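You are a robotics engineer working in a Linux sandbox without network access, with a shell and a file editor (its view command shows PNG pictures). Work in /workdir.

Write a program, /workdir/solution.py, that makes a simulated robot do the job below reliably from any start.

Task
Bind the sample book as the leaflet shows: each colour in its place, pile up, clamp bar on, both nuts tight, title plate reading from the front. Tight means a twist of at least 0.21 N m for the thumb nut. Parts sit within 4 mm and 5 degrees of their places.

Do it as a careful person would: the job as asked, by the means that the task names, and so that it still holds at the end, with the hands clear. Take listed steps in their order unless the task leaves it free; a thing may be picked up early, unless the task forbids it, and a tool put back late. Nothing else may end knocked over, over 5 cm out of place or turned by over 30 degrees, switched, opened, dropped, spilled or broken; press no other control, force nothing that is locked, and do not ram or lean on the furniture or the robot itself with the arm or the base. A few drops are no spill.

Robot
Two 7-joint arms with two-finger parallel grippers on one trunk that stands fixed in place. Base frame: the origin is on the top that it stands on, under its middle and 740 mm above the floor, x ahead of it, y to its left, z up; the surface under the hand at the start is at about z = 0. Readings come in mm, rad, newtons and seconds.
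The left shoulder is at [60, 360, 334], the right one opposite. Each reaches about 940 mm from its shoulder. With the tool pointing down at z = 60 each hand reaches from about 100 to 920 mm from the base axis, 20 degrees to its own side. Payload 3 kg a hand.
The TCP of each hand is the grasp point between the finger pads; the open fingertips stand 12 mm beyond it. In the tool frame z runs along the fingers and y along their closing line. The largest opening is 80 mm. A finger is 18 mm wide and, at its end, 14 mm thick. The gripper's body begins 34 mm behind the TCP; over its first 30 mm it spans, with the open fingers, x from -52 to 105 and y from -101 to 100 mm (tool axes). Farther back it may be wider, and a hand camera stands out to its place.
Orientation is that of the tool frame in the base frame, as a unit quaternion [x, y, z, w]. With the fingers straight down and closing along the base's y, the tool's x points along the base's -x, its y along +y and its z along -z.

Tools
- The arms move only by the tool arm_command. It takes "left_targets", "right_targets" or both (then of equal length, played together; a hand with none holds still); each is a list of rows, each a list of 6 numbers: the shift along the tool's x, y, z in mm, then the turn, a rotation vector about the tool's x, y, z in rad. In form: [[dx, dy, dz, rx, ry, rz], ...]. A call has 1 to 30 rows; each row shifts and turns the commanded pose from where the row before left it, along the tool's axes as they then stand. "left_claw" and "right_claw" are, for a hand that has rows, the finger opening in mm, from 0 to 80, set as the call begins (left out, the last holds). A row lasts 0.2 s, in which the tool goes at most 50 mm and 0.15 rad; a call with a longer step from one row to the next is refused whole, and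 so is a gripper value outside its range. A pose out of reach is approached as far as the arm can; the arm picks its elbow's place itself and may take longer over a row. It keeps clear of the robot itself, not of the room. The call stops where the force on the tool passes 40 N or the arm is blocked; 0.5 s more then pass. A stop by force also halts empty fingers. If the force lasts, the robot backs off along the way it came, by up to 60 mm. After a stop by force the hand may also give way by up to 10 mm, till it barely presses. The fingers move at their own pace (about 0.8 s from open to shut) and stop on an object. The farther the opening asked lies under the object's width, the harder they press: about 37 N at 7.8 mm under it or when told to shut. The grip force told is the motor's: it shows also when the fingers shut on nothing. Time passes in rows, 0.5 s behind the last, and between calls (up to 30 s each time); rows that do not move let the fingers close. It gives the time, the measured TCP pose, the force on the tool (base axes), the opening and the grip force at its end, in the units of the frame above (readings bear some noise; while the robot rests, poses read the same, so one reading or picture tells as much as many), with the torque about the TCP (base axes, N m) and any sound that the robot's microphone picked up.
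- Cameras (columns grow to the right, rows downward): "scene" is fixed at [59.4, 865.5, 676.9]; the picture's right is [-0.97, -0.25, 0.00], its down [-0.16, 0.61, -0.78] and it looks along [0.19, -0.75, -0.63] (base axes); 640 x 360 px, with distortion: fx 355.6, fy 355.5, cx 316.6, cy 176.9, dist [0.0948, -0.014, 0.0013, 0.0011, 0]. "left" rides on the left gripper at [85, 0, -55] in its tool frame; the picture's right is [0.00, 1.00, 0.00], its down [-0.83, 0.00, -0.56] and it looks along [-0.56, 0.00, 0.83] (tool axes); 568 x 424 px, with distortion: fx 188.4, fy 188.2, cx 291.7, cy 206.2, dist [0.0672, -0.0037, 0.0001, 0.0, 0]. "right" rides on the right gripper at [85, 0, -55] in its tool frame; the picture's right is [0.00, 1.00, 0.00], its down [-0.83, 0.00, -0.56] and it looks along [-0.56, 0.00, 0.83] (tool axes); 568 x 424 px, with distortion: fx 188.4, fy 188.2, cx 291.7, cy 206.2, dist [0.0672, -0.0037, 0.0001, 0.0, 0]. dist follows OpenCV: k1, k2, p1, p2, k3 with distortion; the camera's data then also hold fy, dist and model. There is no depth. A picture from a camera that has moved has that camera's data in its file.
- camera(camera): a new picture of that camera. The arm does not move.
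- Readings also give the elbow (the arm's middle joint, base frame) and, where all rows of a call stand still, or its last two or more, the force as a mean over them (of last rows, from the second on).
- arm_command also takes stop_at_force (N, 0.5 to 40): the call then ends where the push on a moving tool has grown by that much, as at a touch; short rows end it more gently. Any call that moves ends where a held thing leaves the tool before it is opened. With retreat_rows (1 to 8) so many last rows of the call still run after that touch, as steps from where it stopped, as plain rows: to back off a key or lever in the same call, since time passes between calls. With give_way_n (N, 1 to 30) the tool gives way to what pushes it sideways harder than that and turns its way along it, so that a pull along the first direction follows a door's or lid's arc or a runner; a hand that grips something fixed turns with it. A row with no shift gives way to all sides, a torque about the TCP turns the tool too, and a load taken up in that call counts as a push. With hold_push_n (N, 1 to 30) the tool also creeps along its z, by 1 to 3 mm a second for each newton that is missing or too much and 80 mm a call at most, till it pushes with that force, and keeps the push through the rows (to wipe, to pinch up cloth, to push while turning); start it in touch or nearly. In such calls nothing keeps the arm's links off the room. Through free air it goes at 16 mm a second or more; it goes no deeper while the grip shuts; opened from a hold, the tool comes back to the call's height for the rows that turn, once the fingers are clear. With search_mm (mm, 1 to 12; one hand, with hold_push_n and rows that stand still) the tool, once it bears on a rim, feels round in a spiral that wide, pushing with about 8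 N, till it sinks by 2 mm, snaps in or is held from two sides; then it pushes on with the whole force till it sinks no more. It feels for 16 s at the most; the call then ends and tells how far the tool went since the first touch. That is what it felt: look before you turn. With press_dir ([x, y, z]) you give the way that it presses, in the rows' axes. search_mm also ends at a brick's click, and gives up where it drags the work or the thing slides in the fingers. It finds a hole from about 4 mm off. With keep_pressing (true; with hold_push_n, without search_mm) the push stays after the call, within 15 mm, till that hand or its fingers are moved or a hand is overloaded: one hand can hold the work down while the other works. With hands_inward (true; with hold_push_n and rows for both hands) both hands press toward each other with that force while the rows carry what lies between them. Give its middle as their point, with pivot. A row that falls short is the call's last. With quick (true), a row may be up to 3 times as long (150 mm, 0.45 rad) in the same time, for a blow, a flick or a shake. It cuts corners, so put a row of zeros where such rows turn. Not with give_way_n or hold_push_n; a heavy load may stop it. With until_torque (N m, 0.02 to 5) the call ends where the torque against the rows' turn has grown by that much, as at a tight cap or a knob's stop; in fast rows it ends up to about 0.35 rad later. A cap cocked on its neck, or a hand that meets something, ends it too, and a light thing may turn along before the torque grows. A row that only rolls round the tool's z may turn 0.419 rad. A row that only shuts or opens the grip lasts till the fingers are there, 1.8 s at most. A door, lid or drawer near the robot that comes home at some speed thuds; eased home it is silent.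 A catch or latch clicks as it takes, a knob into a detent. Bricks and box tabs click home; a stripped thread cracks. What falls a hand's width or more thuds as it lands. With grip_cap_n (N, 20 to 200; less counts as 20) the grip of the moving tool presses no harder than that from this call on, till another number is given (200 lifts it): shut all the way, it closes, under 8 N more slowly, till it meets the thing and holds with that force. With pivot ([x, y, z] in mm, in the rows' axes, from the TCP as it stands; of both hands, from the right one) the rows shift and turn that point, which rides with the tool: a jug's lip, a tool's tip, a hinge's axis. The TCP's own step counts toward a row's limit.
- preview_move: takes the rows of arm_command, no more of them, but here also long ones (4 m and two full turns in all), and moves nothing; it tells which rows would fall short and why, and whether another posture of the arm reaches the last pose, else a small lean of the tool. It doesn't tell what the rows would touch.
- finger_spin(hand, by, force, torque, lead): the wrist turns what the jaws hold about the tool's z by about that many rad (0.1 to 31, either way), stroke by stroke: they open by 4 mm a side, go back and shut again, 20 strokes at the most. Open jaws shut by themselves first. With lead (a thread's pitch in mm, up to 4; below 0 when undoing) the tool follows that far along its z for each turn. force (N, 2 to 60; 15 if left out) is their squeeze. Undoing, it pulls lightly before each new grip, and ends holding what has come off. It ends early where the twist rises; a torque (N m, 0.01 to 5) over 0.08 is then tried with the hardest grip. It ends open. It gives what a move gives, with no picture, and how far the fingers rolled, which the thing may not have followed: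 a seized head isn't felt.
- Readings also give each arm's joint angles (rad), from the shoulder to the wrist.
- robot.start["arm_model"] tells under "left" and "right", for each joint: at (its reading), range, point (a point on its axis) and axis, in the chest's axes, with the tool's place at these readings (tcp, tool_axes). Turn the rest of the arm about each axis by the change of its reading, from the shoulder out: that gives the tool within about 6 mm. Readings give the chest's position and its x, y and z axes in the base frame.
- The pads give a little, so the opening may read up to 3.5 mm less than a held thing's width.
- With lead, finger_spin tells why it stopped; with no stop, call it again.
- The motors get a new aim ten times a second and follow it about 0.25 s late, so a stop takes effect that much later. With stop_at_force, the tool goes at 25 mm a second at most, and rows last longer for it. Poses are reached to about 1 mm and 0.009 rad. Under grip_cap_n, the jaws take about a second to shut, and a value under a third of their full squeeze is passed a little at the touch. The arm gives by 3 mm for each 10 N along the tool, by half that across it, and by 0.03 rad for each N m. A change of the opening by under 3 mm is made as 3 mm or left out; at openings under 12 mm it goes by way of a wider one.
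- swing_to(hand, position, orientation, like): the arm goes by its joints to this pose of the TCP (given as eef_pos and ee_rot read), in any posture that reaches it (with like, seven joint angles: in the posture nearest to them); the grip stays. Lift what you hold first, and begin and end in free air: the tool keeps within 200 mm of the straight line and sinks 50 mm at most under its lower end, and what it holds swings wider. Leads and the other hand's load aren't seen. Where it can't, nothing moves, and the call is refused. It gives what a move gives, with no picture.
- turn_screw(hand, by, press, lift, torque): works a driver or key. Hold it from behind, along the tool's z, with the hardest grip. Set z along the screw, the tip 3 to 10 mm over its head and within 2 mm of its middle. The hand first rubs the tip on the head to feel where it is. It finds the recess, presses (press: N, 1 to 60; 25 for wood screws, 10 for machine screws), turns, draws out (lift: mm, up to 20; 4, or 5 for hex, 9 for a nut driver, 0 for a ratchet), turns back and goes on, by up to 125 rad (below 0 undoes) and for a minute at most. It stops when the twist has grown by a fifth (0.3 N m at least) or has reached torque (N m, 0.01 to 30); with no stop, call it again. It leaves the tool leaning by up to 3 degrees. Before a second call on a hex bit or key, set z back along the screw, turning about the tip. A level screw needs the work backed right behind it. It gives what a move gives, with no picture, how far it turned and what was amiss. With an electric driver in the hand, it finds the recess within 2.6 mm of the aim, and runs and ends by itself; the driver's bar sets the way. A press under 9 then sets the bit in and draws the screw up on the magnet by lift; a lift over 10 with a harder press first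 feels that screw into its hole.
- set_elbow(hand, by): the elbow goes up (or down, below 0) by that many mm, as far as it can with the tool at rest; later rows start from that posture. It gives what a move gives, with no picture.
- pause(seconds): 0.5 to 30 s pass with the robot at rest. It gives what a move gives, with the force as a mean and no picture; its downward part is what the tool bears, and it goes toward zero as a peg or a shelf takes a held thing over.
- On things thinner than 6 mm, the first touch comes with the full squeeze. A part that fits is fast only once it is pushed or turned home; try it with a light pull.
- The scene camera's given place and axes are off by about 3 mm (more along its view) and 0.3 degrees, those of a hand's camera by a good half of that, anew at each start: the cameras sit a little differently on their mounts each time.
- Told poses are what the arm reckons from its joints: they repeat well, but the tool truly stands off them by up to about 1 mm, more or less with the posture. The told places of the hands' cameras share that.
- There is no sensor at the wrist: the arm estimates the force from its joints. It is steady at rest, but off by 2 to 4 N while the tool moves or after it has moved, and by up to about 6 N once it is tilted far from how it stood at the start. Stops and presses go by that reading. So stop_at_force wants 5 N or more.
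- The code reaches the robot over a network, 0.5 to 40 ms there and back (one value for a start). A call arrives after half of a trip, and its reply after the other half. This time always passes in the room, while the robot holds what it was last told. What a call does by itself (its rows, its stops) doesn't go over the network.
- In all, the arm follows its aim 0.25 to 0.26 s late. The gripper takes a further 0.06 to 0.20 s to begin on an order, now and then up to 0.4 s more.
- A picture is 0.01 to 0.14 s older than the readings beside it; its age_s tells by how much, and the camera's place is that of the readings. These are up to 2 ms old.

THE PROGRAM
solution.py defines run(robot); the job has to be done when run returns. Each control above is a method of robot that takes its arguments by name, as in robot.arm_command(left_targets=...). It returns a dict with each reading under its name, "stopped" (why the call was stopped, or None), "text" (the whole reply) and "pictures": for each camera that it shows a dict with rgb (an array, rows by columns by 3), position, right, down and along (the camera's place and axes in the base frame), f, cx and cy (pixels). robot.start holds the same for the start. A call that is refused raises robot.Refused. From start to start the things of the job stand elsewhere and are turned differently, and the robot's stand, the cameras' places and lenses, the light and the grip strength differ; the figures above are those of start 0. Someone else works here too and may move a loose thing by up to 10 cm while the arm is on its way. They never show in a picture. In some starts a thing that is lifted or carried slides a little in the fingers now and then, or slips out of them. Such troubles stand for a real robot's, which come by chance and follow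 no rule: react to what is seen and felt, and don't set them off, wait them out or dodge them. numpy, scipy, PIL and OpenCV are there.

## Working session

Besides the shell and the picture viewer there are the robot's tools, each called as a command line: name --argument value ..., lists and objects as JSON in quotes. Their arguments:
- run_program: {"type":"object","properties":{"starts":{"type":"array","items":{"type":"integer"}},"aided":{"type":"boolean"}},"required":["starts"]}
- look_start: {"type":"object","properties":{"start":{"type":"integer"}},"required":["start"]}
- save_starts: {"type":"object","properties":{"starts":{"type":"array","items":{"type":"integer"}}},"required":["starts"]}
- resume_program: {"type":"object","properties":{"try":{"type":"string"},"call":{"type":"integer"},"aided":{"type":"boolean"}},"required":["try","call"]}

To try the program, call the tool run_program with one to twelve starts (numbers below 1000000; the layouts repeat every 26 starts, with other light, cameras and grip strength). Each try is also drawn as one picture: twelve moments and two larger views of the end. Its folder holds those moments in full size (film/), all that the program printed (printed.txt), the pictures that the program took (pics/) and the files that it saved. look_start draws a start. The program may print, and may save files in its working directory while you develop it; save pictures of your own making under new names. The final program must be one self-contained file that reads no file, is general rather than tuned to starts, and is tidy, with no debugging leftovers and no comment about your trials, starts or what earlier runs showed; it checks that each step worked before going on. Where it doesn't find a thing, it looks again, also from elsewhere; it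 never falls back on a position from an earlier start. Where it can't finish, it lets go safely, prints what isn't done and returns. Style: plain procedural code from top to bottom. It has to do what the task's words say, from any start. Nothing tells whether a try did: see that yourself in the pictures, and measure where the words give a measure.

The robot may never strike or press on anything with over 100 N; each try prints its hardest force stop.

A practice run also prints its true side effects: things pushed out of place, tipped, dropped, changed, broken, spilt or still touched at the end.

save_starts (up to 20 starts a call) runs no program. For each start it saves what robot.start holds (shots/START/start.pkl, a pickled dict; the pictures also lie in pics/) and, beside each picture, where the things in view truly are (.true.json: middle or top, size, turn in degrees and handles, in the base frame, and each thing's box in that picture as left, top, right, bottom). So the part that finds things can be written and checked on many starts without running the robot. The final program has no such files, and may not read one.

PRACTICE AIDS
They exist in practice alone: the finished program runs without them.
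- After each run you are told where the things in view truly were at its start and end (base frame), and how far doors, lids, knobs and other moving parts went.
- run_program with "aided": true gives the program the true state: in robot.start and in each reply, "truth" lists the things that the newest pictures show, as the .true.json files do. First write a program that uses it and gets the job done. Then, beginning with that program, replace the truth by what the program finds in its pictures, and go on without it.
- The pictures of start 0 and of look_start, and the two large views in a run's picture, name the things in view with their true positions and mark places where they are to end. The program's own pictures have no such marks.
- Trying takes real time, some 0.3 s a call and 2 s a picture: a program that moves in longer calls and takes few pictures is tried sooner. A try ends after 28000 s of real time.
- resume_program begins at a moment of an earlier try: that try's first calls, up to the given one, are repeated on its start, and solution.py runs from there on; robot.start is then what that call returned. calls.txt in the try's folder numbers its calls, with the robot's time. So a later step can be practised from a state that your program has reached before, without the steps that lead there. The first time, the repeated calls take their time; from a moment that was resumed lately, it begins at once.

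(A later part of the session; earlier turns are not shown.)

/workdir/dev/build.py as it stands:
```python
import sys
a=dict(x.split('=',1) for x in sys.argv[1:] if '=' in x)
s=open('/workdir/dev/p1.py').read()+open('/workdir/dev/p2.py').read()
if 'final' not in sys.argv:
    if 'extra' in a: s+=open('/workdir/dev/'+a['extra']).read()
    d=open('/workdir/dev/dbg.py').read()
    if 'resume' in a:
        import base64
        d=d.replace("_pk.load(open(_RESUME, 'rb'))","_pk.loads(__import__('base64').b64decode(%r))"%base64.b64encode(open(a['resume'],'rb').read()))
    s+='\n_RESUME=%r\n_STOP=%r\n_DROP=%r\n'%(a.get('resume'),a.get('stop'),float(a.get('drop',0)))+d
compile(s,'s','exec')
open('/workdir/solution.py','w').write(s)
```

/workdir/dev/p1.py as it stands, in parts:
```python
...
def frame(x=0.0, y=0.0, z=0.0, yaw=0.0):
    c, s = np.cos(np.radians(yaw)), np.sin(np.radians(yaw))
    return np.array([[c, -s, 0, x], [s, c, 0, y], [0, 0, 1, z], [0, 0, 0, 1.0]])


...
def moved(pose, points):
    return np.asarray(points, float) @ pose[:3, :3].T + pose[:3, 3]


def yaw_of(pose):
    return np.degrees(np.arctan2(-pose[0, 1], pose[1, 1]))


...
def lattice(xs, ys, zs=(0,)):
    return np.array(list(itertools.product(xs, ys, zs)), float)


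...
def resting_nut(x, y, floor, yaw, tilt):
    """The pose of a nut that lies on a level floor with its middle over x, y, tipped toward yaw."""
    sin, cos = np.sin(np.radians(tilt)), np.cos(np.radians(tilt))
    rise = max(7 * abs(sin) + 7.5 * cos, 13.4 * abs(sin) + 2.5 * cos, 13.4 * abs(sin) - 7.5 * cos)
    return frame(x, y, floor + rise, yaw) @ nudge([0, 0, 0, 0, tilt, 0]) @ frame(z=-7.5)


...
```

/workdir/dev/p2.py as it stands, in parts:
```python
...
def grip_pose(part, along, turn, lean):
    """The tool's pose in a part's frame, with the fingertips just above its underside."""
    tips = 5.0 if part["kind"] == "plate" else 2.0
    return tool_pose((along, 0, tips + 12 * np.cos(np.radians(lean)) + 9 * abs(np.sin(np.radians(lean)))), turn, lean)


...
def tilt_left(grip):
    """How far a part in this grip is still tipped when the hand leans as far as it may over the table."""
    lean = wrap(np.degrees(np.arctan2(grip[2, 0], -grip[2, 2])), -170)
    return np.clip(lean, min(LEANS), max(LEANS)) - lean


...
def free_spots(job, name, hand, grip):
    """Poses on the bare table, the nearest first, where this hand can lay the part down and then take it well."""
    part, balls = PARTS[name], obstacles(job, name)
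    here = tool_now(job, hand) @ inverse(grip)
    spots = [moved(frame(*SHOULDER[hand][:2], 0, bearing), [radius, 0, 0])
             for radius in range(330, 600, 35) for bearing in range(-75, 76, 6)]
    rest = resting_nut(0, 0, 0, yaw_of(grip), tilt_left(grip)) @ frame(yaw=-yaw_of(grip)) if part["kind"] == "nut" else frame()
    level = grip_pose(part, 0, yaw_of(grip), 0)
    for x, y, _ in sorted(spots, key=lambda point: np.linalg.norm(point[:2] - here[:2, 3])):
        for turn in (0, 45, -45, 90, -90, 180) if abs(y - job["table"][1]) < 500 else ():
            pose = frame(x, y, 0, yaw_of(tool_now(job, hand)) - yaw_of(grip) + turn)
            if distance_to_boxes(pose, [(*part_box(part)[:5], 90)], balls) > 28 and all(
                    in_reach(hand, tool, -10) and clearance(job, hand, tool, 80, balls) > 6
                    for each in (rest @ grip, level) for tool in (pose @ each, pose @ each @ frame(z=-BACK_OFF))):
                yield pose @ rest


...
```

```bash
cd /workdir; sed -n 30,40p runs/029_start1/log.txt | cut -c1-330; echo; sed -n 43,52p runs/029_start3/log.txt | cut -c1-330; echo; sed -n 50,92p runs/029_start0/log.txt | cut -c1-250; cat dev/x5.py; cat dev/dbg.py
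```

```text
>take first nut #87
 reach_for first nut False -> (right,[-5.0 0.0 10.0 y-0.0 t64.0],39,None)
 pic 90 right [451.6 -362.5 81.5 y72.1 t-25.9]
 see first nut True [456.7 -342.7 13.4 y72.0 t-90.0] ((311.00,373.00,8.00),156.00,0) ((460.00,-335.00,13.00),-14.00,90)
take -> (right,[-4.1 0.5 9.7 y-0.1 t64.0])
UPSET 163.02
>lay_down right first nut [-4.1 0.5 9.7 y-0.1 t64.0] #99
 !! #103 t160 (524.20,-384.80,14.80) row 8 (right hand): the force on the tool passed its limit at 40 N (the readings are from after the stop) 
 pic 107 right [475.8 -367.9 62.2 y161.7 t47.4]
 see first nut True [525.1 -386.1 0.0 y-0.0 t0.0] ((311.00,373.00,8.00),156.00,0) ((527.00,-386.00,8.00),95.00,180)
lay_down -> None

 see first nut True [517.7 -477.3 15.0 y-0.0 t-0.0] ((242.00,308.00,8.00),144.00,0) ((517.00,-477.00,8.00),-65.00,180)
take -> (right,[0.0 -0.4 -1.6 y29.7 t25.9])
LEFT -107.07
>lay_down right first nut [0.0 -0.4 -1.6 y29.7 t25.9] #117
 preview: right hand would fall short: row 14, 15 (row 14: joint 2, 7 at its end (1 is at the shoulder); short by 1.0 mm and 0.105 rad; another posture of the arm reaches the last 
 preview: right hand would fall short: row 15, 16, 17 (row 15: joint 2, 7 at its end (1 is at the shoulder); short by 18.0 mm and 0.087 rad; another posture of the arm reaches the 
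 preview: right hand would fall short: row 15, 16, 17 (row 15: joint 2, 7 at its end (1 is at the shoulder); short by 18.0 mm and 0.087 rad; another posture of the arm reaches the 
 !! #126 t190 (540.60,-486.70,15.00) row 1 (right hand): the force on the tool passed its limit at 40 N (the readings are from after the stop) 
 pic 129 right [495.8 -461.7 62.8 y150.3 t47.0]
 see first nut True [540.1 -484.6 13.4 y-36.0 t-90.0] ((242.00,308.00,8.00),144.00,0) ((545.00,-489.00,13.00),60.00,90)

>take first nut #121
 reach_for first nut False -> (left,[0.0 0.0 -1.7 y-15.0 t26.0],39,None)
 pic 124 left [563.1 436.6 79.4 y15.2 t-25.7]
 see first nut True [593.4 444.7 15.0 y-0.0 t-0.0] ((591.00,444.00,8.00),29.00,180) ((225.00,-293.00,8.00),59.00,0)
take -> (left,[-0.6 -0.4 -2.1 y-14.6 t25.8])
LEFT -107.19
>lay_down left first nut [-0.6 -0.4 -2.1 y-14.6 t25.8] #130
 preview: left hand would fall short: row 13, 14, 15 (row 13: joint 2, 7 at its end (1 is at the shoulder); short by 3.0 mm and 0.157 rad; another posture of the arm reaches the la
 preview: left hand would fall short: row 14, 15, 16, 17 (row 14: joint 7 at its end (1 is at the shoulder); short by 3.0 mm and 0.157 rad; another posture of the arm reaches the l
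 preview: left hand would fall short: row 14, 15, 16, 17 (row 14: joint 7 at its end (1 is at the shoulder); short by 3.0 mm and 0.157 rad; another posture of the arm reaches the l
 preview: left hand would fall short: row 15, 16, 17 (row 15: joint 1, 5 at its end (1 is at the shoulder); short by 12.0 mm and 0.052 rad; another posture of the arm reaches the l
 preview: left hand would fall short: row 16, 17, 18, 19 (row 16: joint 4, 6 at its end (1 is at the shoulder); short by 32.0 mm and 0.122 rad; another posture of the arm reaches t
 preview: left hand would fall short: row 19, 20, 21, 22 (row 19: joint 6 at its end (1 is at the shoulder); short by 46.0 mm and 0.0 rad; another posture of the arm reaches the la
 preview: left hand would fall short: row 19, 20, 21, 22 (row 19: joint 4, 6 at its end (1 is at the shoulder); short by 46.0 mm and 0.0 rad; another posture of the arm reaches the
 travel FAILED left [500.3 423.7 65.1 y-164.8 t47.0]
 preview: left hand would fall short: row 13, 14, 15 (row 13: joint 2, 7 at its end (1 is at the shoulder); short by 2.0 mm and 0.157 rad; another posture of the arm reaches the la
 preview: left hand would fall short: row 14, 15, 16, 17 (row 14: joint 2, 7 at its end (1 is at the shoulder); short by 2.0 mm and 0.14 rad; another posture of the arm reaches the
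 preview: left hand would fall short: row 14, 15, 16, 17 (row 14: joint 2, 7 at its end (1 is at the shoulder); short by 2.0 mm and 0.14 rad; another posture of the arm reaches the
 preview: left hand would fall short: row 16, 17, 18 (row 16: joint 1, 5 at its end (1 is at the shoulder); short by 48.0 mm and 0.035 rad; another posture of the arm reaches the l
 preview: left hand would fall short: row 16, 17, 18, 19 (row 16: joint 4, 6 at its end (1 is at the shoulder); short by 34.0 mm and 0.122 rad; another posture of the arm reaches t
 preview: left hand would fall short: row 19, 20, 21, 22 (row 19: joint 6 at its end (1 is at the shoulder); short by 40.0 mm and 0.0 rad; another posture of the arm reaches the la
 preview: left hand would fall short: row 19, 20, 21, 22 (row 19: joint 6 at its end (1 is at the shoulder); short by 48.0 mm and 0.0 rad; another posture of the arm reaches the la
 travel FAILED left [534.8 429.1 65.1 y-164.8 t47.0]
 preview: left hand would fall short: row 13, 14, 15 (row 13: the arm would meet the robot's body; short by 8.0 mm and 0.244 rad; another posture of the arm reaches the last pose)
 preview: left hand would fall short: row 14, 15, 16, 17 (row 14: the arm would meet the robot's body; short by 7.0 mm and 0.227 rad; another posture of the arm reaches the last po
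 preview: left hand would fall short: row 14, 15, 16, 17 (row 14: the arm would meet the robot's body; short by 7.0 mm and 0.227 rad; another posture of the arm reaches the last po
 preview: left hand would fall short: row 15, 16, 17 (row 15: joint 1, 5 at its end (1 is at the shoulder); short by 11.0 mm and 0.052 rad; another posture of the arm reaches the l
 preview: left hand would fall short: row 16, 17, 18, 19 (row 16: joint 4, 6 at its end (1 is at the shoulder); short by 22.0 mm and 0.122 rad; another posture of the arm reaches t
 travel FAILED left [465.7 418.2 65.1 y-164.8 t47.0]
 preview: left hand would fall short: row 13, 14, 15 (row 13: joint 2, 7 at its end (1 is at the shoulder); short by 2.0 mm and 0.175 rad; another posture of the arm reaches the la
 preview: left hand would fall short: row 14, 15, 16, 17 (row 14: joint 6 at its end (1 is at the shoulder); short by 0.0 mm and 0.052 rad; another posture of the arm reaches the l
 preview: left hand would fall short: row 14, 15, 16, 17 (row 14: joint 6 at its end (1 is at the shoulder); short by 0.0 mm and 0.052 rad; another posture of the arm reaches the l
 preview: left hand would fall short: row 16, 17, 18 (row 16: joint 1, 5 at its end (1 is at the shoulder); short by 63.0 mm and 0.035 rad; another posture of the arm reaches the l
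 preview: left hand would fall short: row 15, 16, 17, 18, 19 (row 15: joint 4, 6 at its end (1 is at the shoulder); short by 0.0 mm and 0.105 rad; another posture of the arm reache
 preview: left hand would fall short: row 19, 20, 21, 22 (row 19: joint 6 at its end (1 is at the shoulder); short by 25.0 mm and 0.0 rad; another posture of the arm reaches the la
 preview: left hand would fall short: row 19, 20, 21, 22 (row 19: joint 6 at its end (1 is at the shoulder); short by 48.0 mm and 0.017 rad; another posture of the arm reaches the 
 travel FAILED left [569.4 434.6 65.1 y-164.8 t47.0]
 pic 164 left [564.4 437.0 79.5 y14.6 t-25.8]
 see first nut True [592.8 445.2 15.0 y-0.0 t-0.0]
lay_down -> None
>take first nut #164
 reach_for first nut False -> (left,[0.0 0.0 -1.7 y-15.0 t26.0],39,None)
 pic 167 left [562.7 437.2 80.2 y14.7 t-26.1]


# dev: turn a nut over on purpose, then let the program right it
_spot0 = spot
def spot(job, hand, view, names, centre=None):
    if not job.get("x"): return _spot0(job, hand, view, names, centre)
    ground = ground_map(view, centre if centre is not None else view["pose"][:3, 3], job["tint"][hand])
    return [f for f in spot_nuts(job, hand, view, ground, "first nut") if all(np.linalg.norm((f[2] - p)[:2, 3]) > 50 for n, p in job["loose"].items() if "swatch" in n)]
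_tl = tilt_left
def run(robot):
    global tilt_left
    job = dict(robot=robot, reading=robot.start, mount={hand: np.eye(4) for hand in SIDE}, tint={},
               board=None, leaflet=None, table=None, loose={}, placed={}, faults=[], deadline=1e9)
    get_bearings(job); job["x"] = 1
    name = "first nut"
    def upset(grip):
        lean = wrap(np.degrees(np.arctan2(grip[2, 0], -grip[2, 2])), -170)
        t = max((abs(wrap(l - lean)), wrap(l - lean)) for l in (-26, 47))[1]
        return t
    for rnd in range(2):
        # upset: cost prefers the most tilt
        for k in range(4):
            if tilt_of(job["loose"][name]) > 170: break
            tilt_left = lambda g: 200 - abs(upset(g))
            _sf = seat_for; globals()["seat_for"] = lambda *a: None
            taken = take(job, name); globals()["seat_for"] = _sf
            if taken:
                tilt_left = upset; _log("UPSET", upset(taken[1])); lay_down(job, taken[0], name, taken[1])
        tilt_left = _tl
        if rnd == 1:
            p = job["loose"][name]; job["loose"][name] = frame(*moved(p, NUT_MIDDLE)[:2]); _log("FORGET")
            _fn = fit_nut; globals()["fit_nut"] = lambda *a: [(s + 0.3 * (i == 0 and job["x"] == 1), q) for i, (s, q) in enumerate(_fn(*a))]
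            _ud = upside_down
            def ud(*a):
                job["x"] = 2; return _ud(*a)
            globals()["upside_down"] = ud
        for k in range(7):
            taken = take(job, name)
            if not taken: continue
            if seat_for(job, name, *taken) is not None:
                _log("RIGHTED"); lay_down(job, taken[0], name, taken[1]); break
            _log("LEFT", tilt_left(taken[1])); lay_down(job, taken[0], name, taken[1])


# ================================================================ dev hooks
import pickle as _pk, time as _tm, traceback as _tb
_LOG = open('log.txt', 'w'); _D = {'all': [], 'n': 0, 'depth': 0, 'job': None, 'truth': {}}
def _f(x):
    if isinstance(x, np.ndarray) and x.shape == (4, 4):
        t = tilt_of(x); return '[%.1f %.1f %.1f y%.1f t%.1f]' % (*x[:3, 3], yaw_of(x), t if t < 90 else np.degrees(np.arctan2(x[2, 0], -x[2, 2])))
    if isinstance(x, np.ndarray): return str(np.round(x, 1)) if x.size < 8 else '<a>'
    if isinstance(x, dict): return ''
    if isinstance(x, (list, tuple, set)): return '(' + ','.join(_f(y) for y in x) + ')' if len(x) < 5 else '<%d>' % len(x)
    if isinstance(x, (float, np.floating)): return '%.2f' % x
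    return str(x)
def _log(*a): print(' ' * _D['depth'] + ' '.join(_f(x) for x in a), file=_LOG, flush=True)
def _wrap(name, pre=False):
    f = globals()[name]
    def g(*a, **k):
        if pre: _log('>' + name, *a[1:], '#%d' % _D['n']); _D['depth'] += 1
        try: r = f(*a, **k)
        finally:
            if pre: _D['depth'] -= 1
        _log(name, *(a[1:] if not pre else ()), '->', r)
        return r
    globals()[name] = g
for _n in ['fit_part', 'take', 'put_in', 'lay_down', 'look_for', 'get_bearings', 'set_on_post', 'set_in_pocket', 'thread_on', 'tighten', 'come_round', 'draw_tight']:
    if _n in globals(): _wrap(_n, True)
for _n in ['reach_for', 'line_up', 'sink', 'sits', 'upside_down']:
    if _n in globals(): _wrap(_n)
_travel = travel
def travel(job, hand, goal, *a, **k):
    r = _travel(job, hand, goal, *a, **k)
    if not r: _log('travel FAILED', hand, goal)
    return r
def _tr(name):
    t = _D['truth'].get(name if 'nut' not in name else 'x')
    if 'nut' in name: return [(t['centre'], t['yaw'], t['tilt']) for t in _D['all'] if 'nut' in t['name']]
    return ('truth', t['centre'], t['yaw'], t['tilt']) if t else ()
_fit = fit_closely
def fit_closely(view, part, guess, spread):
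    r = _fit(view, part, guess, spread)
    if r[1] > 0.5 or spread[0] == 3:
        n = [n for n in PARTS if PARTS[n] is part][0]
        _log('fit', n, r, 'off', inverse(guess) @ r[0], *_tr(n))
    return r
_fb = fit_board
def twist_now(job, hand):
    t = job['reading'][hand + '_ft_torque'][2]; _log('twist_now', hand, '->', '%.2f/%.1f' % (t, gap_now(job, hand))); return t
def fit_board(job, view, guess, least):
    r = _fb(job, view, guess, least); _log('board', r, job['board'], *_tr('sample board')); return r
_see = see
def see(job, hand, name, centre):
    r = _see(job, hand, name, centre); _log('see', name, r, job['loose'].get(name) if r else '', *_tr(name)); return r
_rng = np.random.default_rng(); _dropped = set()
_lu = line_up
def line_up(job, hand, name, grip):
    if _DROP and name not in _dropped and list(PARTS).index(name) > _D.get('hard', -1) and holds(job, hand, name):
        _dropped.add(name); seat = seat_for(job, name, hand, grip)
        if seat is not None and _rng.random() < _DROP:
            goal = viewing_pose(job, seat @ grip, seat)
            if _travel(job, hand, goal, (PARTS[name], inverse(grip)), without=name):
                a = _rng.uniform(0, 6.283); u = np.array([np.cos(a), np.sin(a), 0])
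                p = moved(job['board'], [_rng.uniform(-130, 95), _rng.uniform(-115, 115), 0]) - (goal @ inverse(grip))[:3, 3]; p[2] = 0
                if move(job, hand, [frame(*p - 25 * u) @ goal], 30):
                    move(job, hand, [frame(*p + 10 * u) @ goal], 18, **{hand + '_claw': 80.0})
                    set_fingers(job, hand, 80); _log('INJECTED DROP', name, tool_now(job, hand) @ inverse(grip)); return None
    return _lu(job, hand, name, grip)
class _Robot:
    def __init__(s, r): s.r = r; s.start = r.start; s.Refused = r.Refused
    def __getattr__(s, n):
        f = getattr(s.r, n)
        def g(**k):
            _D['n'] += 1
            r = f(**k)
            if n == 'camera':
                job = _D['job']; h = k['camera']
                _D['truth'] = {t['name']: t for t in r.get('truth') or []}
                _D['all'] = r.get('truth') or []
                p = dict(r['pictures'][h]); p['rgb'] = cv2.imencode('.jpg', p['rgb'], [1, 96])[1] if _JPG else p['rgb']
                _pk.dump({'pic': p, 'r': {k: v for k, v in job['reading'].items() if k not in ('pictures', 'text')}, 'truth': [t for t in r.get('truth') or [] if any(w in t['name'] for w in ('swatch', 'nut', 'bar', 'plate', 'board', 'leaflet'))], 'hand': h,
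                          'job': {k: v for k, v in job.items() if k not in ('robot', 'reading')}}, open('v%04d.pkl' % _D['n'], 'wb'))
                _log('pic', _D['n'], h, tool_now(job, h))
            elif n == 'arm_command' and 'stop_at_force' in k and r['stopped'] and k['stop_at_force'] in (7, 12) and r['left_eef_pos' if 'left_targets' in k else 'right_eef_pos'][2] < 24:
                _log('touch', r['left_eef_pos' if 'left_targets' in k else 'right_eef_pos'])
            elif n == 'preview_move':
                if 'every row is in reach' not in r['text']: _log('preview:', r['text'][:170].replace('\n', ' '))
            elif r['stopped'] and 'force on the tool changed' not in r['stopped'] or n != 'arm_command':
                _log('!!', '#%d' % _D['n'], 't%.0f' % r['clock'], r['left_eef_pos' if 'left_targets' in k else 'right_eef_pos'], (r['stopped'] or '').split(';')[0][11:200], r['text'].split('\n')[-1][:300] if n != 'arm_command' else '')
            if n != 'camera' and n != 'preview_move':
                for l in r['text'].split('\n'):
                    if 'sound' in l or 'heard' in l or 'microphone' in l: _log('!!', l[:150])
            return r
        return g
_JPG = False
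_gb = get_bearings
def get_bearings(job):
    _D['job'] = job
    if _RESUME:
        st = _pk.load(open(_RESUME, 'rb')); job.update(st['job']); _D['n'] = st['n']
        job['reading'] = job['robot'].arm_command(left_targets=[[0.] * 6]); return True
    r = _gb(job); _log({k: 0 for k in job}, 'loose', len(job['loose']), 'missing', [n for n in PARTS if n not in job['loose']], job['board'], job['leaflet'])
    if r and _DROP: _D['hard'] = max([i for i, n in enumerate(PARTS) if n in job['loose'] and next(grips(job, n, job['loose'][n]), None) is None], default=-1)
    return r
_fp = fit_part
def fit_part(job, name):
    if name in job['placed']: return 'left'
    _pk.dump({'job': {k: v for k, v in job.items() if k not in ('robot', 'reading')}, 'n': _D['n']}, open('state_%s.pkl' % name.replace(' ', '_'), 'wb'))
    if name == _STOP: raise SystemExit
    return _fp(job, name)
_run = run
def run(robot):
    try: _run(_Robot(robot))
    except SystemExit: pass
    except Exception: _log(_tb.format_exc()); print(_tb.format_exc()[-400:])
    _log('cpu', _tm.process_time())
```

```bash
cd /workdir; python3 - <<'E'
s=open('dev/p2.py').read()
a='''    level = grip_pose(part, 0, yaw_of(grip), 0)
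    for x, y, _ in sorted(spots'''
b='''    rest = frame(z=max(3.5 - moved(rest @ grip, [[9, 0, 12], [-9, 0, 12]])[:, 2].min(), 0)) @ rest if part["kind"] == "nut" else rest
    level = grip_pose(part, 0, yaw_of(grip), 0)
    for x, y, _ in sorted(spots'''
old='''    rest = resting_nut(0, 0, 0, yaw_of(grip), tilt_left(grip)) @ frame(yaw=-yaw_of(grip)) if part["kind"] == "nut" else frame()
    level = grip_pose(part, 0, yaw_of(grip), 0)
'''
new='''    rest, level = frame(), grip_pose(part, 0, yaw_of(grip), 0)
    if part["kind"] == "nut":
        rest = resting_nut(0, 0, 0, yaw_of(grip), tilt_left(grip)) @ frame(yaw=-yaw_of(grip))
        tips = moved(rest @ grip, lattice((-9, 9), (0,), (12,)))[:, 2].min()
        rest = frame(z=max(3 - tips, 0)) @ rest
'''
assert old in s
s=s.replace(old,new)
s=s.replace("for turn in (0, 45, -45, 90, -90, 180) if abs(y","for turn in (0, 45, -45, 90, -90) if abs(y")
open('dev/p2.py','w').write(s)
E
cat dev/p1.py; python3 dev/build.py; python3 -c "import ast;ast.parse(open('solution.py').read())"; cat dev/lg.sh
```

```text
"""Bind the sample book: ten swatches, the clamp bar, two thumb nuts, the title plate.

Lengths are in mm and angles in degrees. A pose is a 4 x 4 matrix in the base frame.
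A part's own frame lies in the middle of its underside, with x along its length
(toward a swatch's head, or the way that the title reads) and z up.
"""
import itertools

import cv2
import numpy as np
from scipy.optimize import least_squares
from scipy.spatial.transform import Rotation

# ---------------------------------------------------------------- the kit

BOARD_TOP = 10.0
POST_X = 87.6
POSTS = ((-57, 79), (-29, 66), (29, 66), (57, 79))      # y on the board, height of the tip
POST_TOP = 79.0
BAR_SEAT = BOARD_TOP + 45.5
TIGHT = 0.21                                            # N m
NUT_MIDDLE, NUT_HEAD = (0, 0, 7.5), (0, 0, 10)          # the head is 10 thick and stands on a collar
HEAD_COLOUR = (0.28, 0.28, 0.29)
BACKING_COLOUR = (0.12, 0.12, 0.12)
BRIGHTER = np.full(3, 0.58)
OFF_BOARD = (0.6, 0.15, -0.3)                           # brighter and less blue

# The leaflet's steps in their order: name, length, colour against the table, pile, layer.
SWATCHES = (
    ("brown", 160, (0.51, 0.36, 0.25), -43, 0), ("grey", 160, (0.51, 0.51, 0.52), 43, 0),
    ("blue", 138, (0.26, 0.37, 0.63), -43, 1), ("red", 138, (0.69, 0.25, 0.23), 43, 1),
    ("orange", 116, (0.92, 0.47, 0.20), -43, 2), ("beige", 116, (0.92, 0.80, 0.58), 43, 2),
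    ("purple", 94, (0.46, 0.29, 0.56), -43, 3), ("green", 94, (0.32, 0.50, 0.36), 43, 3),
    ("yellow", 72, (0.92, 0.76, 0.21), -43, 4), ("black", 72, (0.21, 0.21, 0.22), 43, 4),
)
# Each part: its kind, size, colour, holes (x, y), and place on the board (x, y, z, yaw).
PARTS = {name + " swatch": dict(kind="swatch", size=(length, 55, 9), colour=colour,
                                holes=[(length / 2 - 12, y) for y in (-14, 14)],
                                place=(POST_X + 12 - length / 2, pile, BOARD_TOP + 9 * layer, 0))
         for name, length, colour, pile, layer in SWATCHES}
PARTS["clamp bar"] = dict(kind="bar", size=(170, 24, 10), holes=[(y, 0) for y, _ in POSTS],
                          place=(POST_X, 0, BAR_SEAT, 90))
for _name, _y in (("first nut", -57), ("second nut", 57)):
    PARTS[_name] = dict(kind="nut", size=(27, 27, 15), holes=[(0, 0)],
                        place=(POST_X, _y, BAR_SEAT + 10, 0))
PARTS["title plate"] = dict(kind="plate", size=(120, 24, 13), holes=[], place=(-86.2, 0, BOARD_TOP, -90))
BOARD = dict(kind="board", size=(220, 190, BOARD_TOP), colour=(0.35, 0.39, 0.47), holes=[])

# The title as it reads, in cells of 1 x 2 mm.
TITLE = (
    ".######..#####...####..######..###...###...####.######.....#####..#####..###....#####.###.#########..#####..",
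    ".###.##.###.###.######.###.##.#####.#####.#####..####.....##############.###...######.###.#################.",
    ".###.##.###.###.##..##.######.#####.#####.######..###.....###.######.###.###...###.######.##########.###....",
    ".###.##.###.###.##..##.######.###########.######..###.....###....###.###.###...###.######.#########...####..",
    ".###.##.###.###.##..##.###.##.###.###.###.######..###.....###.######.###.###...###.##.###.######.######.###.",
    ".######..######.######.###.##.###.###.###.######..###.....#######.######.####..######.######.###.###.######.",
    "..####....###....####...##.##..#...#...#..##..##..##........###....####..#####..####....###...##.##...####..",
)
LEAFLET_UP = np.array([0.454, 0, 0.891])                # up along its leaning face
SHOULDER = {"left": np.array([60.0, 360, 334]), "right": np.array([60.0, -360, 334])}
SIDE = {"left": 1, "right": -1}


# ---------------------------------------------------------------- geometry

def frame(x=0.0, y=0.0, z=0.0, yaw=0.0):
    c, s = np.cos(np.radians(yaw)), np.sin(np.radians(yaw))
    return np.array([[c, -s, 0, x], [s, c, 0, y], [0, 0, 1, z], [0, 0, 0, 1.0]])


def nudge(step):
    """The pose change of a shift (mm) and a rotation vector (degrees)."""
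    pose = frame(*step[:3])
    pose[:3, :3] = cv2.Rodrigues(np.radians(np.array(step[3:], float)))[0]
    return pose


def tool_pose(point, yaw, lean=0.0):
    """Fingers down, with the camera behind them as seen along yaw; a lean lifts the camera."""
    return frame(*point, yaw) @ nudge([0, 0, 0, 0, 180 + lean, 0])


def inverse(pose):
    return np.linalg.inv(pose)


def moved(pose, points):
    return np.asarray(points, float) @ pose[:3, :3].T + pose[:3, 3]


def yaw_of(pose):
    return np.degrees(np.arctan2(-pose[0, 1], pose[1, 1]))


def tilt_of(pose):
    return np.degrees(np.arccos(np.clip(pose[2, 2], -1, 1)))


def wrap(angle, low=-180):
    return (angle - low) % 360 + low


def lattice(xs, ys, zs=(0,)):
    return np.array(list(itertools.product(xs, ys, zs)), float)


def ring(radius, count, centre=(0, 0)):
    angles = np.arange(count) * 2 * np.pi / count
    return np.stack([centre[0] + radius * np.cos(angles), centre[1] + radius * np.sin(angles), 0 * angles], 1)


def finger_boxes(gap):
    """Both fingers as boxes in the tool frame, each x0, x1, y0, y1, z0, z1."""
    return [(-half, half, *sorted((side * gap / 2, side * (gap / 2 + thick))), z0, z1) for side in (1, -1)
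            for half, thick, z0, z1 in ((9, 14.5, -4, 12), (10, 21, -18, -4), (11, 27, -34, -18))]


def box_corners(box):
    return lattice(box[0:2], box[2:4], box[4:6])


def part_box(part, margin=0.0):
    length, width, height = part["size"]
    return -length / 2 - margin, length / 2 + margin, -width / 2 - margin, width / 2 + margin, 0, height


# ---------------------------------------------------------------- pictures

def project(view, points):
    """Pixels of base-frame points; those that the lens cannot show land far outside."""
    local = (points - view["pose"][:3, 3]) @ view["pose"][:3, :3]
    depth = np.maximum(local[..., 2], 1e-3)
    x, y = local[..., 0] / depth, local[..., 1] / depth
    k1, k2, p1, p2, k3 = view["dist"]
    r2 = np.minimum(x * x + y * y, 6)
    gain = 1 + r2 * (k1 + r2 * (k2 + r2 * k3))
    u = view["f"] * (x * gain + 2 * p1 * x * y + p2 * (r2 + 2 * x * x)) + view["cx"]
    v = view["fy"] * (y * gain + 2 * p2 * x * y + p1 * (r2 + 2 * y * y)) + view["cy"]
    return np.clip(np.stack([u, v], -1), -5000, 5000)


def sample(image, pixels, how=cv2.INTER_LINEAR):
    """The image's values at a list or a table of pixels; zero outside."""
    table = pixels.astype(np.float32)
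    if table.ndim == 2:
        return cv2.remap(image, table[None], None, how)[0]
    return cv2.remap(image, table, None, how)


def hide(view, points, margin=3):
    """The view with whatever lies behind the hull of these points left out."""
    points = np.vstack([points + (np.roll(points, k, 0) - points) * t for k in (1, 2, 3, 4) for t in (0, 0.3, 0.6)])
    points = points[(points - view["pose"][:3, 3]) @ view["pose"][:3, 2] > 5]
    mask = view["mask"].copy()
    if len(points) > 2:
        hull = cv2.convexHull(project(view, points).round().astype(np.int32))
        cv2.fillConvexPoly(mask, hull, 0)
        cv2.polylines(mask, [hull], True, 0, 2 * margin + 1)
    return dict(view, mask=mask)


def make_view(picture, tool, gap, mount):
    """A hand camera's picture with its pose put right by mount, and the gripper masked."""
    told = frame(*picture["position"])
    told[:3, :3] = np.column_stack([picture["right"], picture["down"], picture["along"]])
    view = {key: picture[key] for key in ("f", "fy", "cx", "cy", "dist")}
    view.update(told=told, pose=told @ mount, tool=tool,
                rgb=cv2.GaussianBlur(picture["rgb"].astype(np.float32), (0, 0), 0.6),
                mask=np.zeros(picture["rgb"].shape[:2], np.uint8))
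    body = project(view, moved(tool, [[22, 0, -34]]))[0, 1]
    view["mask"][4:int(body), 4:-4] = 1
    for box in finger_boxes(gap):
        view = hide(view, moved(tool, box_corners(box)), 2)
    return view


# ---------------------------------------------------------------- finding things

def tint_and_light(rgb):
    logs = np.log(rgb)
    return logs[..., [0, 2]] - logs[..., [1]], np.log(rgb.mean(-1))


def table_tint(views):
    """The colour cast of one camera: that of the grey table, which fills most of what it sees below."""
    tints = []
    for view in views:
        pixels = project(view, lattice(np.arange(160, 500, 15), np.arange(-450, 450, 15)))
        seen = sample(view["mask"], pixels, cv2.INTER_NEAREST) > 0
        tints.append(tint_and_light(sample(view["rgb"], pixels)[seen] + 1)[0])
    return np.median(np.vstack(tints), 0)


def ground_map(view, centre, tint):
    """The picture laid flat about a centre, with each colour told against the table around it."""
    height = 10.0
    step = float(np.clip((view["pose"][2, 3] - height) / 150, 1.2, 2.2))
    origin = np.array(centre[:2]) - 200 * step
    xs, ys = np.meshgrid(origin[0] + np.arange(400) * step, origin[1] + np.arange(400) * step)
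    points = np.dstack([xs, ys, 0 * xs + height])
    pixels = project(view, points)
    away = np.hypot(xs - view["pose"][0, 3], ys - view["pose"][1, 3]) / (view["pose"][2, 3] - height)
    seen = (sample(view["mask"], pixels, cv2.INTER_NEAREST) > 0) & (away < 2)
    hue, light = tint_and_light(sample(view["rgb"], pixels) + 1)
    hue -= tint.astype(np.float32)
    plain = seen & (np.abs(hue).max(2) < 0.09)
    level = np.percentile(light[plain], 70) if plain.sum() > 2000 else np.log(170)
    table = (plain & (np.abs(light - level + 0.1) < 0.35)).astype(np.float32)
    window = (int(90 / step),) * 2
    light -= (cv2.blur(light * table, window) + 0.02 * level) / (cv2.blur(table, window) + 0.02)
    return dict(hue=hue, light=light, seen=seen, origin=origin, step=step, eye=view["pose"][:3, 3] - [0, 0, height])


def likeness(ground, what):
    """A map from 0 to 1 of how much the ground looks like a colour or a named feature."""
    hue, light = ground["hue"], ground["light"]
    if isinstance(what, str):
        size = int(13 / ground["step"]) | 1
        paper = cv2.morphologyEx(light, cv2.MORPH_CLOSE, np.ones((size, size), np.uint8))
        grey = np.clip(2 - np.abs(hue).max(2) / 0.22, 0, 1)
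        return {"ink": np.clip((paper - light) / 0.25, 0, 1),
                "pale": np.clip((light + 0.65) / 0.3, 0, 1) * np.clip(1 - (paper - light) / 0.3, 0, 1) * grey,
                "paper": np.clip((paper + 0.3) / 0.25, 0, 1) * grey,
                "gold": np.clip((hue[..., 0] - hue[..., 1]) / 0.3, 0, 1),
                "brass": np.clip((-hue[..., 1] - 0.2) / 0.25, 0, 1) * np.clip(3 - np.abs(hue[..., 0] - 0.2) / 0.13, 0, 1)}[what]
    want_hue, want_light = tint_and_light(np.array(what, np.float32))
    strength = np.linalg.norm(want_hue)
    along = want_hue / (strength + 1e-6)
    off = hue - want_hue
    off -= (off @ along)[..., None] * along * np.float32(strength / (0.6 + strength))
    spread = 0.33 if what == HEAD_COLOUR else 0.25
    return np.exp(-0.5 * ((off ** 2).sum(2) / (0.09 + 0.04 * strength) ** 2 + ((light - want_light) / spread) ** 2))


def probes(part):
    """What tells a part: groups of (colour or feature, wanted there or not, points). The first is its core."""
    length, width, _ = part["size"]
    x, y, colour = length / 2, width / 2, part.get("colour")
    if part["kind"] == "swatch":
        return [(colour, True, lattice(np.linspace(7 - x, x - 31, 6), (-20, -7, 7, 20))),
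                (HEAD_COLOUR, True, lattice((x - 17, x - 6), (-23, 0, 23))),
                (colour, False, lattice(np.linspace(8 - x, x - 32, 4), (-y - 7, y + 7))),
                (colour, False, lattice((-x - 10,), (-18, 0, 18))),
                (HEAD_COLOUR, False, lattice((x + 10,), (-18, 0, 18))),
                ("gold", True, np.vstack([ring(4.5, 4, hole) for hole in part["holes"]]))]
    if part["kind"] == "nut":
        return [("brass", True, ring(9, 12)), ("brass", False, ring(21, 12))]
    if part["kind"] == "bar":
        return [("ink", True, lattice((x,), (0,))) for x, _ in part["holes"]] + [
            ("pale", True, lattice((-76, -68, 68, 76), (0,))),
            ("pale", True, lattice((-43, -18, -9, 0, 9, 18, 43), (-3, 3))),
            ("pale", True, lattice((-57, -29, 29, 57), (-8.5, 8.5)))]
    if part["kind"] == "plate":
        return [("ink", True, lattice(np.linspace(*ends, 6), (-4, 0, 4))) for ends in ((-50, -28), (-24, -2), (6, 26), (30, 50))] + [
            ("paper", True, lattice(np.linspace(-55, 55, 8), (-8.5, 0, 8.5))),
            ("ink", False, lattice(np.linspace(-50, 50, 8), (-9.5, 9.5))),
            ("ink", False, lattice((-57, 57), (-5, 0, 5)))]
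    margins = [lattice(np.linspace(6 - x, x - 6, 8), (8 - y, y - 8)), lattice((6 - x, 24 - x), np.linspace(-50, 50, 4))]
    return [(colour, True, np.vstack(margins)),
            (colour, False, lattice(np.linspace(-x, x, 6), (-y - 8, y + 8))),
            (colour, False, lattice((-x - 8, x + 8), np.linspace(-y, y, 6)))]


def stand(ground, part, places):
    """Poses for rows of: x and y where the middle of the part's top shows in the map,
    the height of its lowest corner, yaw, pitch and roll."""
    poses = np.tile(np.eye(4), (len(places), 1, 1))
    poses[:, :3, :3] = Rotation.from_euler("ZYX", places[:, 3:], degrees=True).as_matrix()
    rise = places[:, 2] + np.abs(poses[:, 2, :2]) @ part["size"][:2] / 2
    eye = ground["eye"]
    poses[:, :2, 3] = eye[:2] + (places[:, :2] - eye[:2]) * (1 - rise / eye[2])[:, None] - poses[:, :2, 2] * part["size"][2]
    poses[:, 2, 3] = rise
    return poses


def match(ground, part, groups, places):
    """How well each place fits the groups of (map, points): mostly by the worst group."""
    poses, eye = stand(ground, part, places).astype(np.float32), ground["eye"]
    middles = poses[:, :3, 3] + (poses[:, :3, 2] - [0, 0, 1]) * part["size"][2] - eye
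    fits = []
    for image, points in groups:
        rays = poses[:, :3, :3] @ points.T.astype(np.float32) + middles[..., None].astype(np.float32)
        spots = (rays[:, :2] / rays[:, 2:]).transpose(0, 2, 1) * np.float32(-eye[2] / ground["step"])
        fits.append(sample(image, spots + ((eye[:2] - ground["origin"]) / ground["step"]).astype(np.float32)).mean(1))
    return 0.5 * np.min(fits, 0) + 0.5 * np.prod(fits, 0) ** (1 / len(fits))


def scan(ground, part):
    """Try a part flat at every yaw wherever its core colour shows: (groups, places, scores)."""
    groups = []
    for what, wanted, points in probes(part):
        image = likeness(ground, what)
        groups.append((np.where(ground["seen"], image if wanted else 1 - image, 0.2 if wanted else 0.7).astype(np.float32), points))
    core, points = groups[0]
    size = 5 if part["kind"] == "bar" else 0.7 * part["size"][1]
    lure = cv2.blur(core, (max(1, int(size / ground["step"])),) * 2)
    lure -= 0.4 * cv2.blur(core, (int(4 * size / ground["step"]),) * 2)
    stride = max(1, round(min(part["size"][1] / 7, 11) / ground["step"])) if part["kind"] != "bar" else 2
    lure = lure[::stride, ::stride]
    rows, columns = np.unravel_index(np.argsort(-lure, None)[:400], lure.shape)
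< truncated lines 301-304 >
... (len(anchors), 1))]) for yaw in yaws])
    return groups, places, np.concatenate([match(ground, part, groups, some) for some in np.array_split(places, 4)])


def search(ground, part, count=1):
    """The best few places of a part that lies flat on the table, as (score, pose)."""
    groups, places, scores = scan(ground, part)
    steps = np.zeros((125, 6))
    steps[:, [0, 1, 3]] = lattice(np.arange(-2, 3), np.arange(-2, 3), np.arange(-2, 3) * (part["kind"] != "nut"))
    found = []
    for _ in range(count + 2):
        start = place = places[scores.argmax()]
        for scale in (3, 3, 2, 2, 1):
            near = place + steps * scale
            fits = match(ground, part, groups, near)
            place = near[fits > fits.max() - 0.005].mean(0)
        found.append((float(fits.max()), stand(ground, part, place[None])[0]))
        scores[(np.hypot(*(places[:, :2] - start[:2]).T) < 26) & (np.abs(wrap(places[:, 3] - start[3])) < 60)] = 0
    return sorted(found, key=lambda entry: -entry[0])[:count]


def search_askew(ground, part):
    """Likely poses of a part that may lie on other things and be tilted, as (score, pose)."""
    groups, places, scores = scan(ground, part)
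    dice, jitter = np.random.default_rng(0), np.array([4, 4, 22, 4, 12, 10])
    for scale in (1, 1, 0.8, 0.6, 0.5, 0.4, 0.3):
        best = np.argsort(-scores)[:250]
        places = np.repeat(places[best], 24, 0) + dice.normal(size=(24 * len(best), 6)) * jitter * scale
        places[:, 2] = np.minimum(np.abs(places[:, 2]), 70)
        scores = match(ground, part, groups, places) - np.hypot(places[:, 4], places[:, 5]) / 500
    best = np.argsort(-scores)[:160:8]
    return list(zip(scores[best], stand(ground, part, places[best])))


# ---------------------------------------------------------------- fitting edges

def edges(part, eye, held=False):
    """A part's telling edges as seen from the eye: rows of point, outward direction, and the colour
    that grows outward across the edge (zero where any change of colour counts)."""
    length, width, height = part["size"]
    kind, rows = part["kind"], []

    def add(points, outward, colour=(0, 0, 0)):
        rows.append(np.hstack([points, np.broadcast_to(outward, points.shape), np.broadcast_to(colour, points.shape)]))

    def toward(colour):
        change = np.subtract(colour, part["colour"])
        return 0.118 * change / (change @ change)       # so that a fifth of the whole change just counts

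    for hole in part["holes"]:
        if kind == "swatch":
            add(ring(5.7, 12, hole) + [0, 0, height], ring(1, 12), (-0.7, -0.4, 0.6))
        else:
            add(ring(2.9 if kind == "nut" else 3.6, 12, hole) + [0, 0, height], ring(1, 12), BRIGHTER * (kind == "bar"))
    if kind == "nut":
        outward = ring(1, 36)
        points = outward * length / 2
        points[:, 2] = np.where(outward @ eye > length / 2, 4.5, height)
        add(points, outward, (-0.55, -0.25, 0.8))
        return np.vstack(rows)
    if kind == "swatch":
        add(lattice((length / 2 - 24,), np.linspace(-24, 24, 12), (height - 0.4,)), (1, 0, 0), toward(HEAD_COLOUR))
    if kind == "plate" and held:
        add(lattice((-52.7,), (-5, -3, -1, 1, 3, 5), (height,)), (-1, 0, 0), BRIGHTER)      # where the title begins
        add(lattice((52.7,), (-4, -3, 3, 3.5), (height,)), (1, 0, 0), BRIGHTER)              # and where it ends
    for axis, sign in itertools.product((0, 1), (1, -1)):
        outward = np.eye(3)[axis] * sign
        half, span = part["size"][axis] / 2, part["size"][1 - axis] / 2 - 3
        points = outward * half + np.outer(np.linspace(-span, span, int(np.clip(span / 2, 6, 40))), np.eye(3)[1 - axis])
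        facing = eye @ outward > half + 0.17 * eye[2] * (kind == "swatch")
        points[:, 2] = 0 if facing and (kind in ("swatch", "board") or kind == "plate" and held) else height
        colour = {"board": OFF_BOARD, "plate": BRIGHTER * (held - 1)}.get(kind, 0)
        if kind == "swatch" and held and facing and outward[0] < 0:
            points[:, 2], colour = 1.5, toward(BACKING_COLOUR)
        elif kind == "swatch" and not facing:
            points[:, 2] -= np.where(points[:, 0] < length / 2 - 24, 0.6, 0.2)      # rounded pile, sunk head
        add(points, outward, colour)
    return np.vstack(rows)


def find_edges(view, pose, model, reach):
    """Where the model's edges show within reach pixels: (model points, pixels, normals),
    which of the model's rows these are, and which rows were in view."""
    points, outward = model[:, :3], model[:, 3:6]
    pixels = project(view, moved(pose, points))
    along = project(view, moved(pose, points + 0.3 * np.cross([0, 0, 1], outward))) - pixels
    along /= np.linalg.norm(along, axis=1, keepdims=True) + 1e-9
    normals = along[:, ::-1] * [1, -1]
    normals *= np.sign(((project(view, moved(pose, points + 0.3 * outward)) - pixels) * normals).sum(1))[:, None]
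    offsets = np.arange(-reach - 1, reach + 1.01, 0.25)
    lines = pixels[:, None] + offsets[None, :, None] * normals[:, None]
    profiles = sum(sample(view["rgb"], lines + k * along[:, None], cv2.INTER_CUBIC) for k in (-0.6, 0.6)) / 2
    change, offsets = profiles[:, 6:] - profiles[:, :-6], offsets[3:-3]
    strength = np.where(model[:, 6:].any(1)[:, None], (change * model[:, None, 6:]).sum(2), np.linalg.norm(change, axis=2))
    peaks = (strength[:, 1:-1] >= strength[:, :-2]) & (strength[:, 1:-1] > strength[:, 2:])
    rating = peaks * strength[:, 1:-1] * np.exp(-0.5 * (offsets[1:-1] / reach) ** 2)
    best, index = rating.argmax(1) + 1, np.arange(len(points))
    a, b, c = (strength[index, best + k] for k in (-1, 0, 1))
    shift = offsets[best] + 0.25 * np.clip((a - c) / (2 * (a - 2 * b + c) - 1e-6), -1, 1)
    found = pixels + shift[:, None] * normals
    visible = (sample(view["mask"], pixels, cv2.INTER_NEAREST) > 0) & (sample(view["mask"], found, cv2.INTER_NEAREST) > 0)
    good = visible & (rating.max(1) > 4)
    return (points[good], found[good], normals[good]), good, visible


def misses(view, pose, found):
    points, pixels, normals = found
    return ((project(view, moved(pose, points)) - pixels) * normals).sum(1)


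def soften(values, scale):
    """Residuals whose squares grow only slowly beyond the scale, so that stray edges count little."""
    return np.sign(values) * np.sqrt(np.log1p((values / scale) ** 2))


def fit(view, part, guess, spread, reaches=(5, 3, 1.5, 1.5), held=False):
    """Draw a guessed pose onto the picture's edges. spread: how far each of its six numbers may be off.
    Returns the pose and the share of edges that agree with it, lengthwise or crosswise, whichever is less."""
    step, spread = np.zeros(6), np.array(spread, float)
    for reach in reaches:
        pose = guess @ nudge(step)
        model = edges(part, moved(inverse(pose), view["pose"][:3, 3]), held)
        found, good, visible = find_edges(view, pose, model, reach)
        if len(found[0]) < 12:
            return guess, 0.0
        step = least_squares(lambda s: np.append(0.6 * soften(misses(view, guess @ nudge(s), found), reach / 4), s / spread),
                             step, method="lm", max_nfev=60).x
    pose = guess @ nudge(step)
    good[good] = np.abs(misses(view, pose, found)) < 0.8
    ends = np.abs(model[:, 3]) > 0.6
    return pose, float(min(good[rows].sum() / max(visible[rows].sum(), 0.3 * rows.sum()) for rows in (ends, ~ends)))


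def lettering(view, pose):
    """How well the title shows at this pose of the plate; 1 at best."""
    letters = cv2.GaussianBlur(np.array([[cell == "#" for cell in row] for row in TITLE], np.float32), (0, 0), 0.8, sigmaY=0.4)
    letters -= cv2.blur(letters, (9, 1))
    xs, ys = np.meshgrid(np.arange(-53.5, 54), np.arange(6, -7, -2))
    pixels = project(view, moved(pose, np.dstack([xs, ys, 0 * xs + 13])))
    ink = -sample(view["rgb"], pixels).mean(2)
    seen = cv2.erode(sample(view["mask"], pixels, cv2.INTER_NEAREST), np.ones((1, 9), np.uint8)) > 0
    ink = (ink - cv2.blur(ink, (9, 1))) * seen
    return float((ink * letters).sum() / (np.linalg.norm(ink) * np.linalg.norm(letters) + 1e-6))


def by_title(view, pose):
    """The plate's pose, shifted a little to where the title shows best."""
    return max((pose @ frame(x, y) for x, y, _ in lattice(np.arange(-4, 4.1, 0.5), (-1, 0, 1))), key=lambda near: lettering(view, near))


def fit_closely(view, part, guess, spread):
    """As fit, for a part in the fingers or in its place; the plate is judged by its title."""
    if part["kind"] != "plate":
        return fit(view, part, guess, spread, (7, 3, 1.5, 1.5), True)
    pose = fit(view, part, by_title(view, guess), spread, (3, 1.5, 1.5), True)[0]
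    return pose, 1.1 * lettering(view, pose)


def resting_nut(x, y, floor, yaw, tilt):
    """The pose of a nut that lies on a level floor with its middle over x, y, tipped toward yaw."""
    sin, cos = np.sin(np.radians(tilt)), np.cos(np.radians(tilt))
    rise = max(7 * abs(sin) + 7.5 * cos, 13.4 * abs(sin) + 2.5 * cos, 13.4 * abs(sin) - 7.5 * cos)
    return frame(x, y, floor + rise, yaw) @ nudge([0, 0, 0, 0, tilt, 0]) @ frame(z=-7.5)


def draw_nuts(eye, rays, middles, axes):
    """For many nuts at once: which rays from the eye meet the nut, and which its hole."""
    start, axes, rays = (each.astype(np.float32) for each in (eye - middles, axes, rays))
    height, square = (start * axes).sum(1)[:, None], (start * start).sum(1)[:, None]
    rise, toward = axes @ rays.T + 1e-7, start @ rays.T

    def within(radius, far):
        off_axis = np.sqrt(np.maximum(square + far * (2 * toward + far) - (height + far * rise) ** 2, 0))
        return np.clip(0.5 + (radius - off_axis) / 1.5, 0, 1)

    nearest, cover = (height * rise - toward) / (1.00001 - rise ** 2), 0
    for radius, low, high in ((13.6, -2.5, 7.5), (7, -7.5, -2.5)):            # head and collar
        one, two = (low - height) / rise, (high - height) / rise
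        cover = np.maximum(cover, within(radius, np.clip(nearest, np.minimum(one, two), np.maximum(one, two))))
    return cover, within(3.1, (np.sign(height) * 7.5 - height) / rise) * (np.abs(height) > 7.5)


def fit_nut(view, tint, near):
    """How a nut may lie near an upright pose: upright, tipped, on its rim or upside down.
    Returns (how well it matches, pose) for each of these."""
    eye, middle = view["pose"][:3, 3], moved(near, NUT_MIDDLE)
    steps = np.arange(-27, 28, 1.5)
    points = middle + np.dstack(np.meshgrid(steps, steps)) @ np.linalg.svd((middle - eye)[None])[2][1:]
    pixels = project(view, points)
    hue, light = tint_and_light(sample(view["rgb"], pixels) + 1)
    brass = likeness(dict(hue=hue - tint.astype(np.float32), light=light, step=1.5), "brass")
    disc = cv2.getStructuringElement(cv2.MORPH_ELLIPSE, (7, 7))
    filled = cv2.morphologyEx(brass, cv2.MORPH_CLOSE, disc)
    hole = np.maximum(filled - brass, filled * np.clip(2 * cv2.morphologyEx(light, cv2.MORPH_BLACKHAT, disc) - 0.4, 0, 1))
    seen = (sample(view["mask"], pixels, cv2.INTER_NEAREST) > 0) & (np.linalg.norm(points - middle, axis=2) < 27)
    rays, filled, hole = points[seen] - eye, filled[seen], hole[seen]
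    rays /= np.linalg.norm(rays, axis=1, keepdims=True)
    if filled.sum() < 120:
        return []
    sight, found = filled @ rays, []
    for tilt in (0, 38, 90, 180):
        poses = np.array([resting_nut(0, 0, near[2, 3], yaw, tilt) for yaw in (range(0, 360, 12) if tilt % 180 else (0,))])
        middles = np.tile(eye + sight * (moved(poses[0], NUT_MIDDLE)[2] - eye[2]) / sight[2], (len(poses), 1))
        for scale in (2.5, 1.5, 1, 0.5, 0.25):
            trials = (middles[:, None] + scale * lattice((-1, 0, 1), (-1, 0, 1))).reshape(-1, 3)
            cover, bore = draw_nuts(eye, rays, trials, np.repeat(poses[:, :3, 2], 9, 0))
            scores = 1 - ((cover - filled) ** 2 + 3 * (bore - hole) ** 2).sum(1).reshape(-1, 9) / max(filled.sum(), 250)
            middles = trials.reshape(-1, 9, 3)[np.arange(len(poses)), scores.argmax(1)]
        best = scores.max(1).argmax()
        found.append((float(scores.max()), frame(*middles[best, :2]) @ poses[best]))
    return found


def calibrate(views, board):
    """How a camera truly sits on its hand, from views of the board between which the wrist has turned.
    Returns that correction and the board's pose."""
    spread = np.array([3, 3, 3, 0.3, 0.3, 0.3, 20, 20, 0.1, 0.15, 0.15, 10])
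    guess, step = frame(*board[:2, 3], 0, yaw_of(board)), np.zeros(12)

    def mounted(s):
        return [dict(view, pose=view["told"] @ nudge(s[:6])) for view in views]

    for reach in (9, 5, 2.5, 1.5):
        pose = guess @ nudge(step[6:])
        found = [find_edges(view, pose, edges(BOARD, moved(inverse(pose), view["pose"][:3, 3])), reach)[0]
                 for view in mounted(step)]
        step = least_squares(lambda s: np.concatenate(
            [0.6 * soften(misses(view, guess @ nudge(s[6:]), hits), reach / 4) for view, hits in zip(mounted(s), found)]
            + [s / spread]), step, method="lm", max_nfev=120).x
    return nudge(step[:6]), guess @ nudge(step[6:])


def find_leaflet(views, board):
    """The pose of the foot of the leaflet's face, by the two dark pictures in its lowest row; None if unseen."""
    dark = np.vstack([lattice((0,), (-152, -125, -99), (18, 34, 66, 81)), lattice((0,), (10, 28, 46), (35, 50, 65))])
    pale = np.vstack([lattice((0,), (-161, -90, -45, 85), (20, 40, 60, 80)), lattice((0,), (-145, -125, -105), (8,))])
    dark, pale = (points * [0, 1, 0] + points[:, 2:] * LEAFLET_UP for points in (dark, pale))
    feet = board[:3, 3] * [1, 1, 0] + lattice(np.arange(150, 231, 2), np.arange(-120, 121, 2))
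    total, count = 0.0, 0.3
    for view in views:
        pixels = project(view, feet[:, None] + np.vstack([pale, dark]))
        seen = sample(view["mask"], pixels, cv2.INTER_NEAREST)
        light = view["rgb"].mean(2)
        darkness = np.clip(1.6 - 2 * light / cv2.dilate(light, np.ones((41, 41), np.uint8)).clip(1), 0, 1)
        total, count = total + seen * (sample(darkness, pixels) - 0.4), count + seen
    darkness = total / count
    scores = darkness[:, len(pale):].mean(1) - darkness[:, :len(pale)].mean(1)
    return frame(*feet[scores.argmax()]) if scores.max() > 0.35 else None


def leaflet_corners(foot):
    return moved(foot, [(x, y, z) for y in (-210, 210) for x, z in ((0, 0), (135, 265), (193, 0))])
#!/bin/bash
# compact log view
grep -v "pic \|^ *>take\|>put_in\|>thread\|>set_\|^fit_part\|fit sample\|^ *board\|preview:\|line_up.*)$\|^ *lay_down\|free_spot" $1/log.txt | sed 's/ swatch//g; s/ from \[[^]]*\]//; s/\.00//g; s/twist_now [a-z]* ->/tw/; s/ *sink .*-> /sk /; s/; the commanded pose.*//; s/the torque grew by the amount asked/TQ/; s/ (left hand)//; s/ (right hand)//' | cut -c1-${2:-150} | awk '/^ *(tw|sk) /{printf "%s ",$2;next} /travel FAILED/{tf++; next} /^  fit /{if(nf++>0) next} !/^  fit /{nf=0} {if(tf){printf "(%d travels failed) ",tf; tf=0}; print}'
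```

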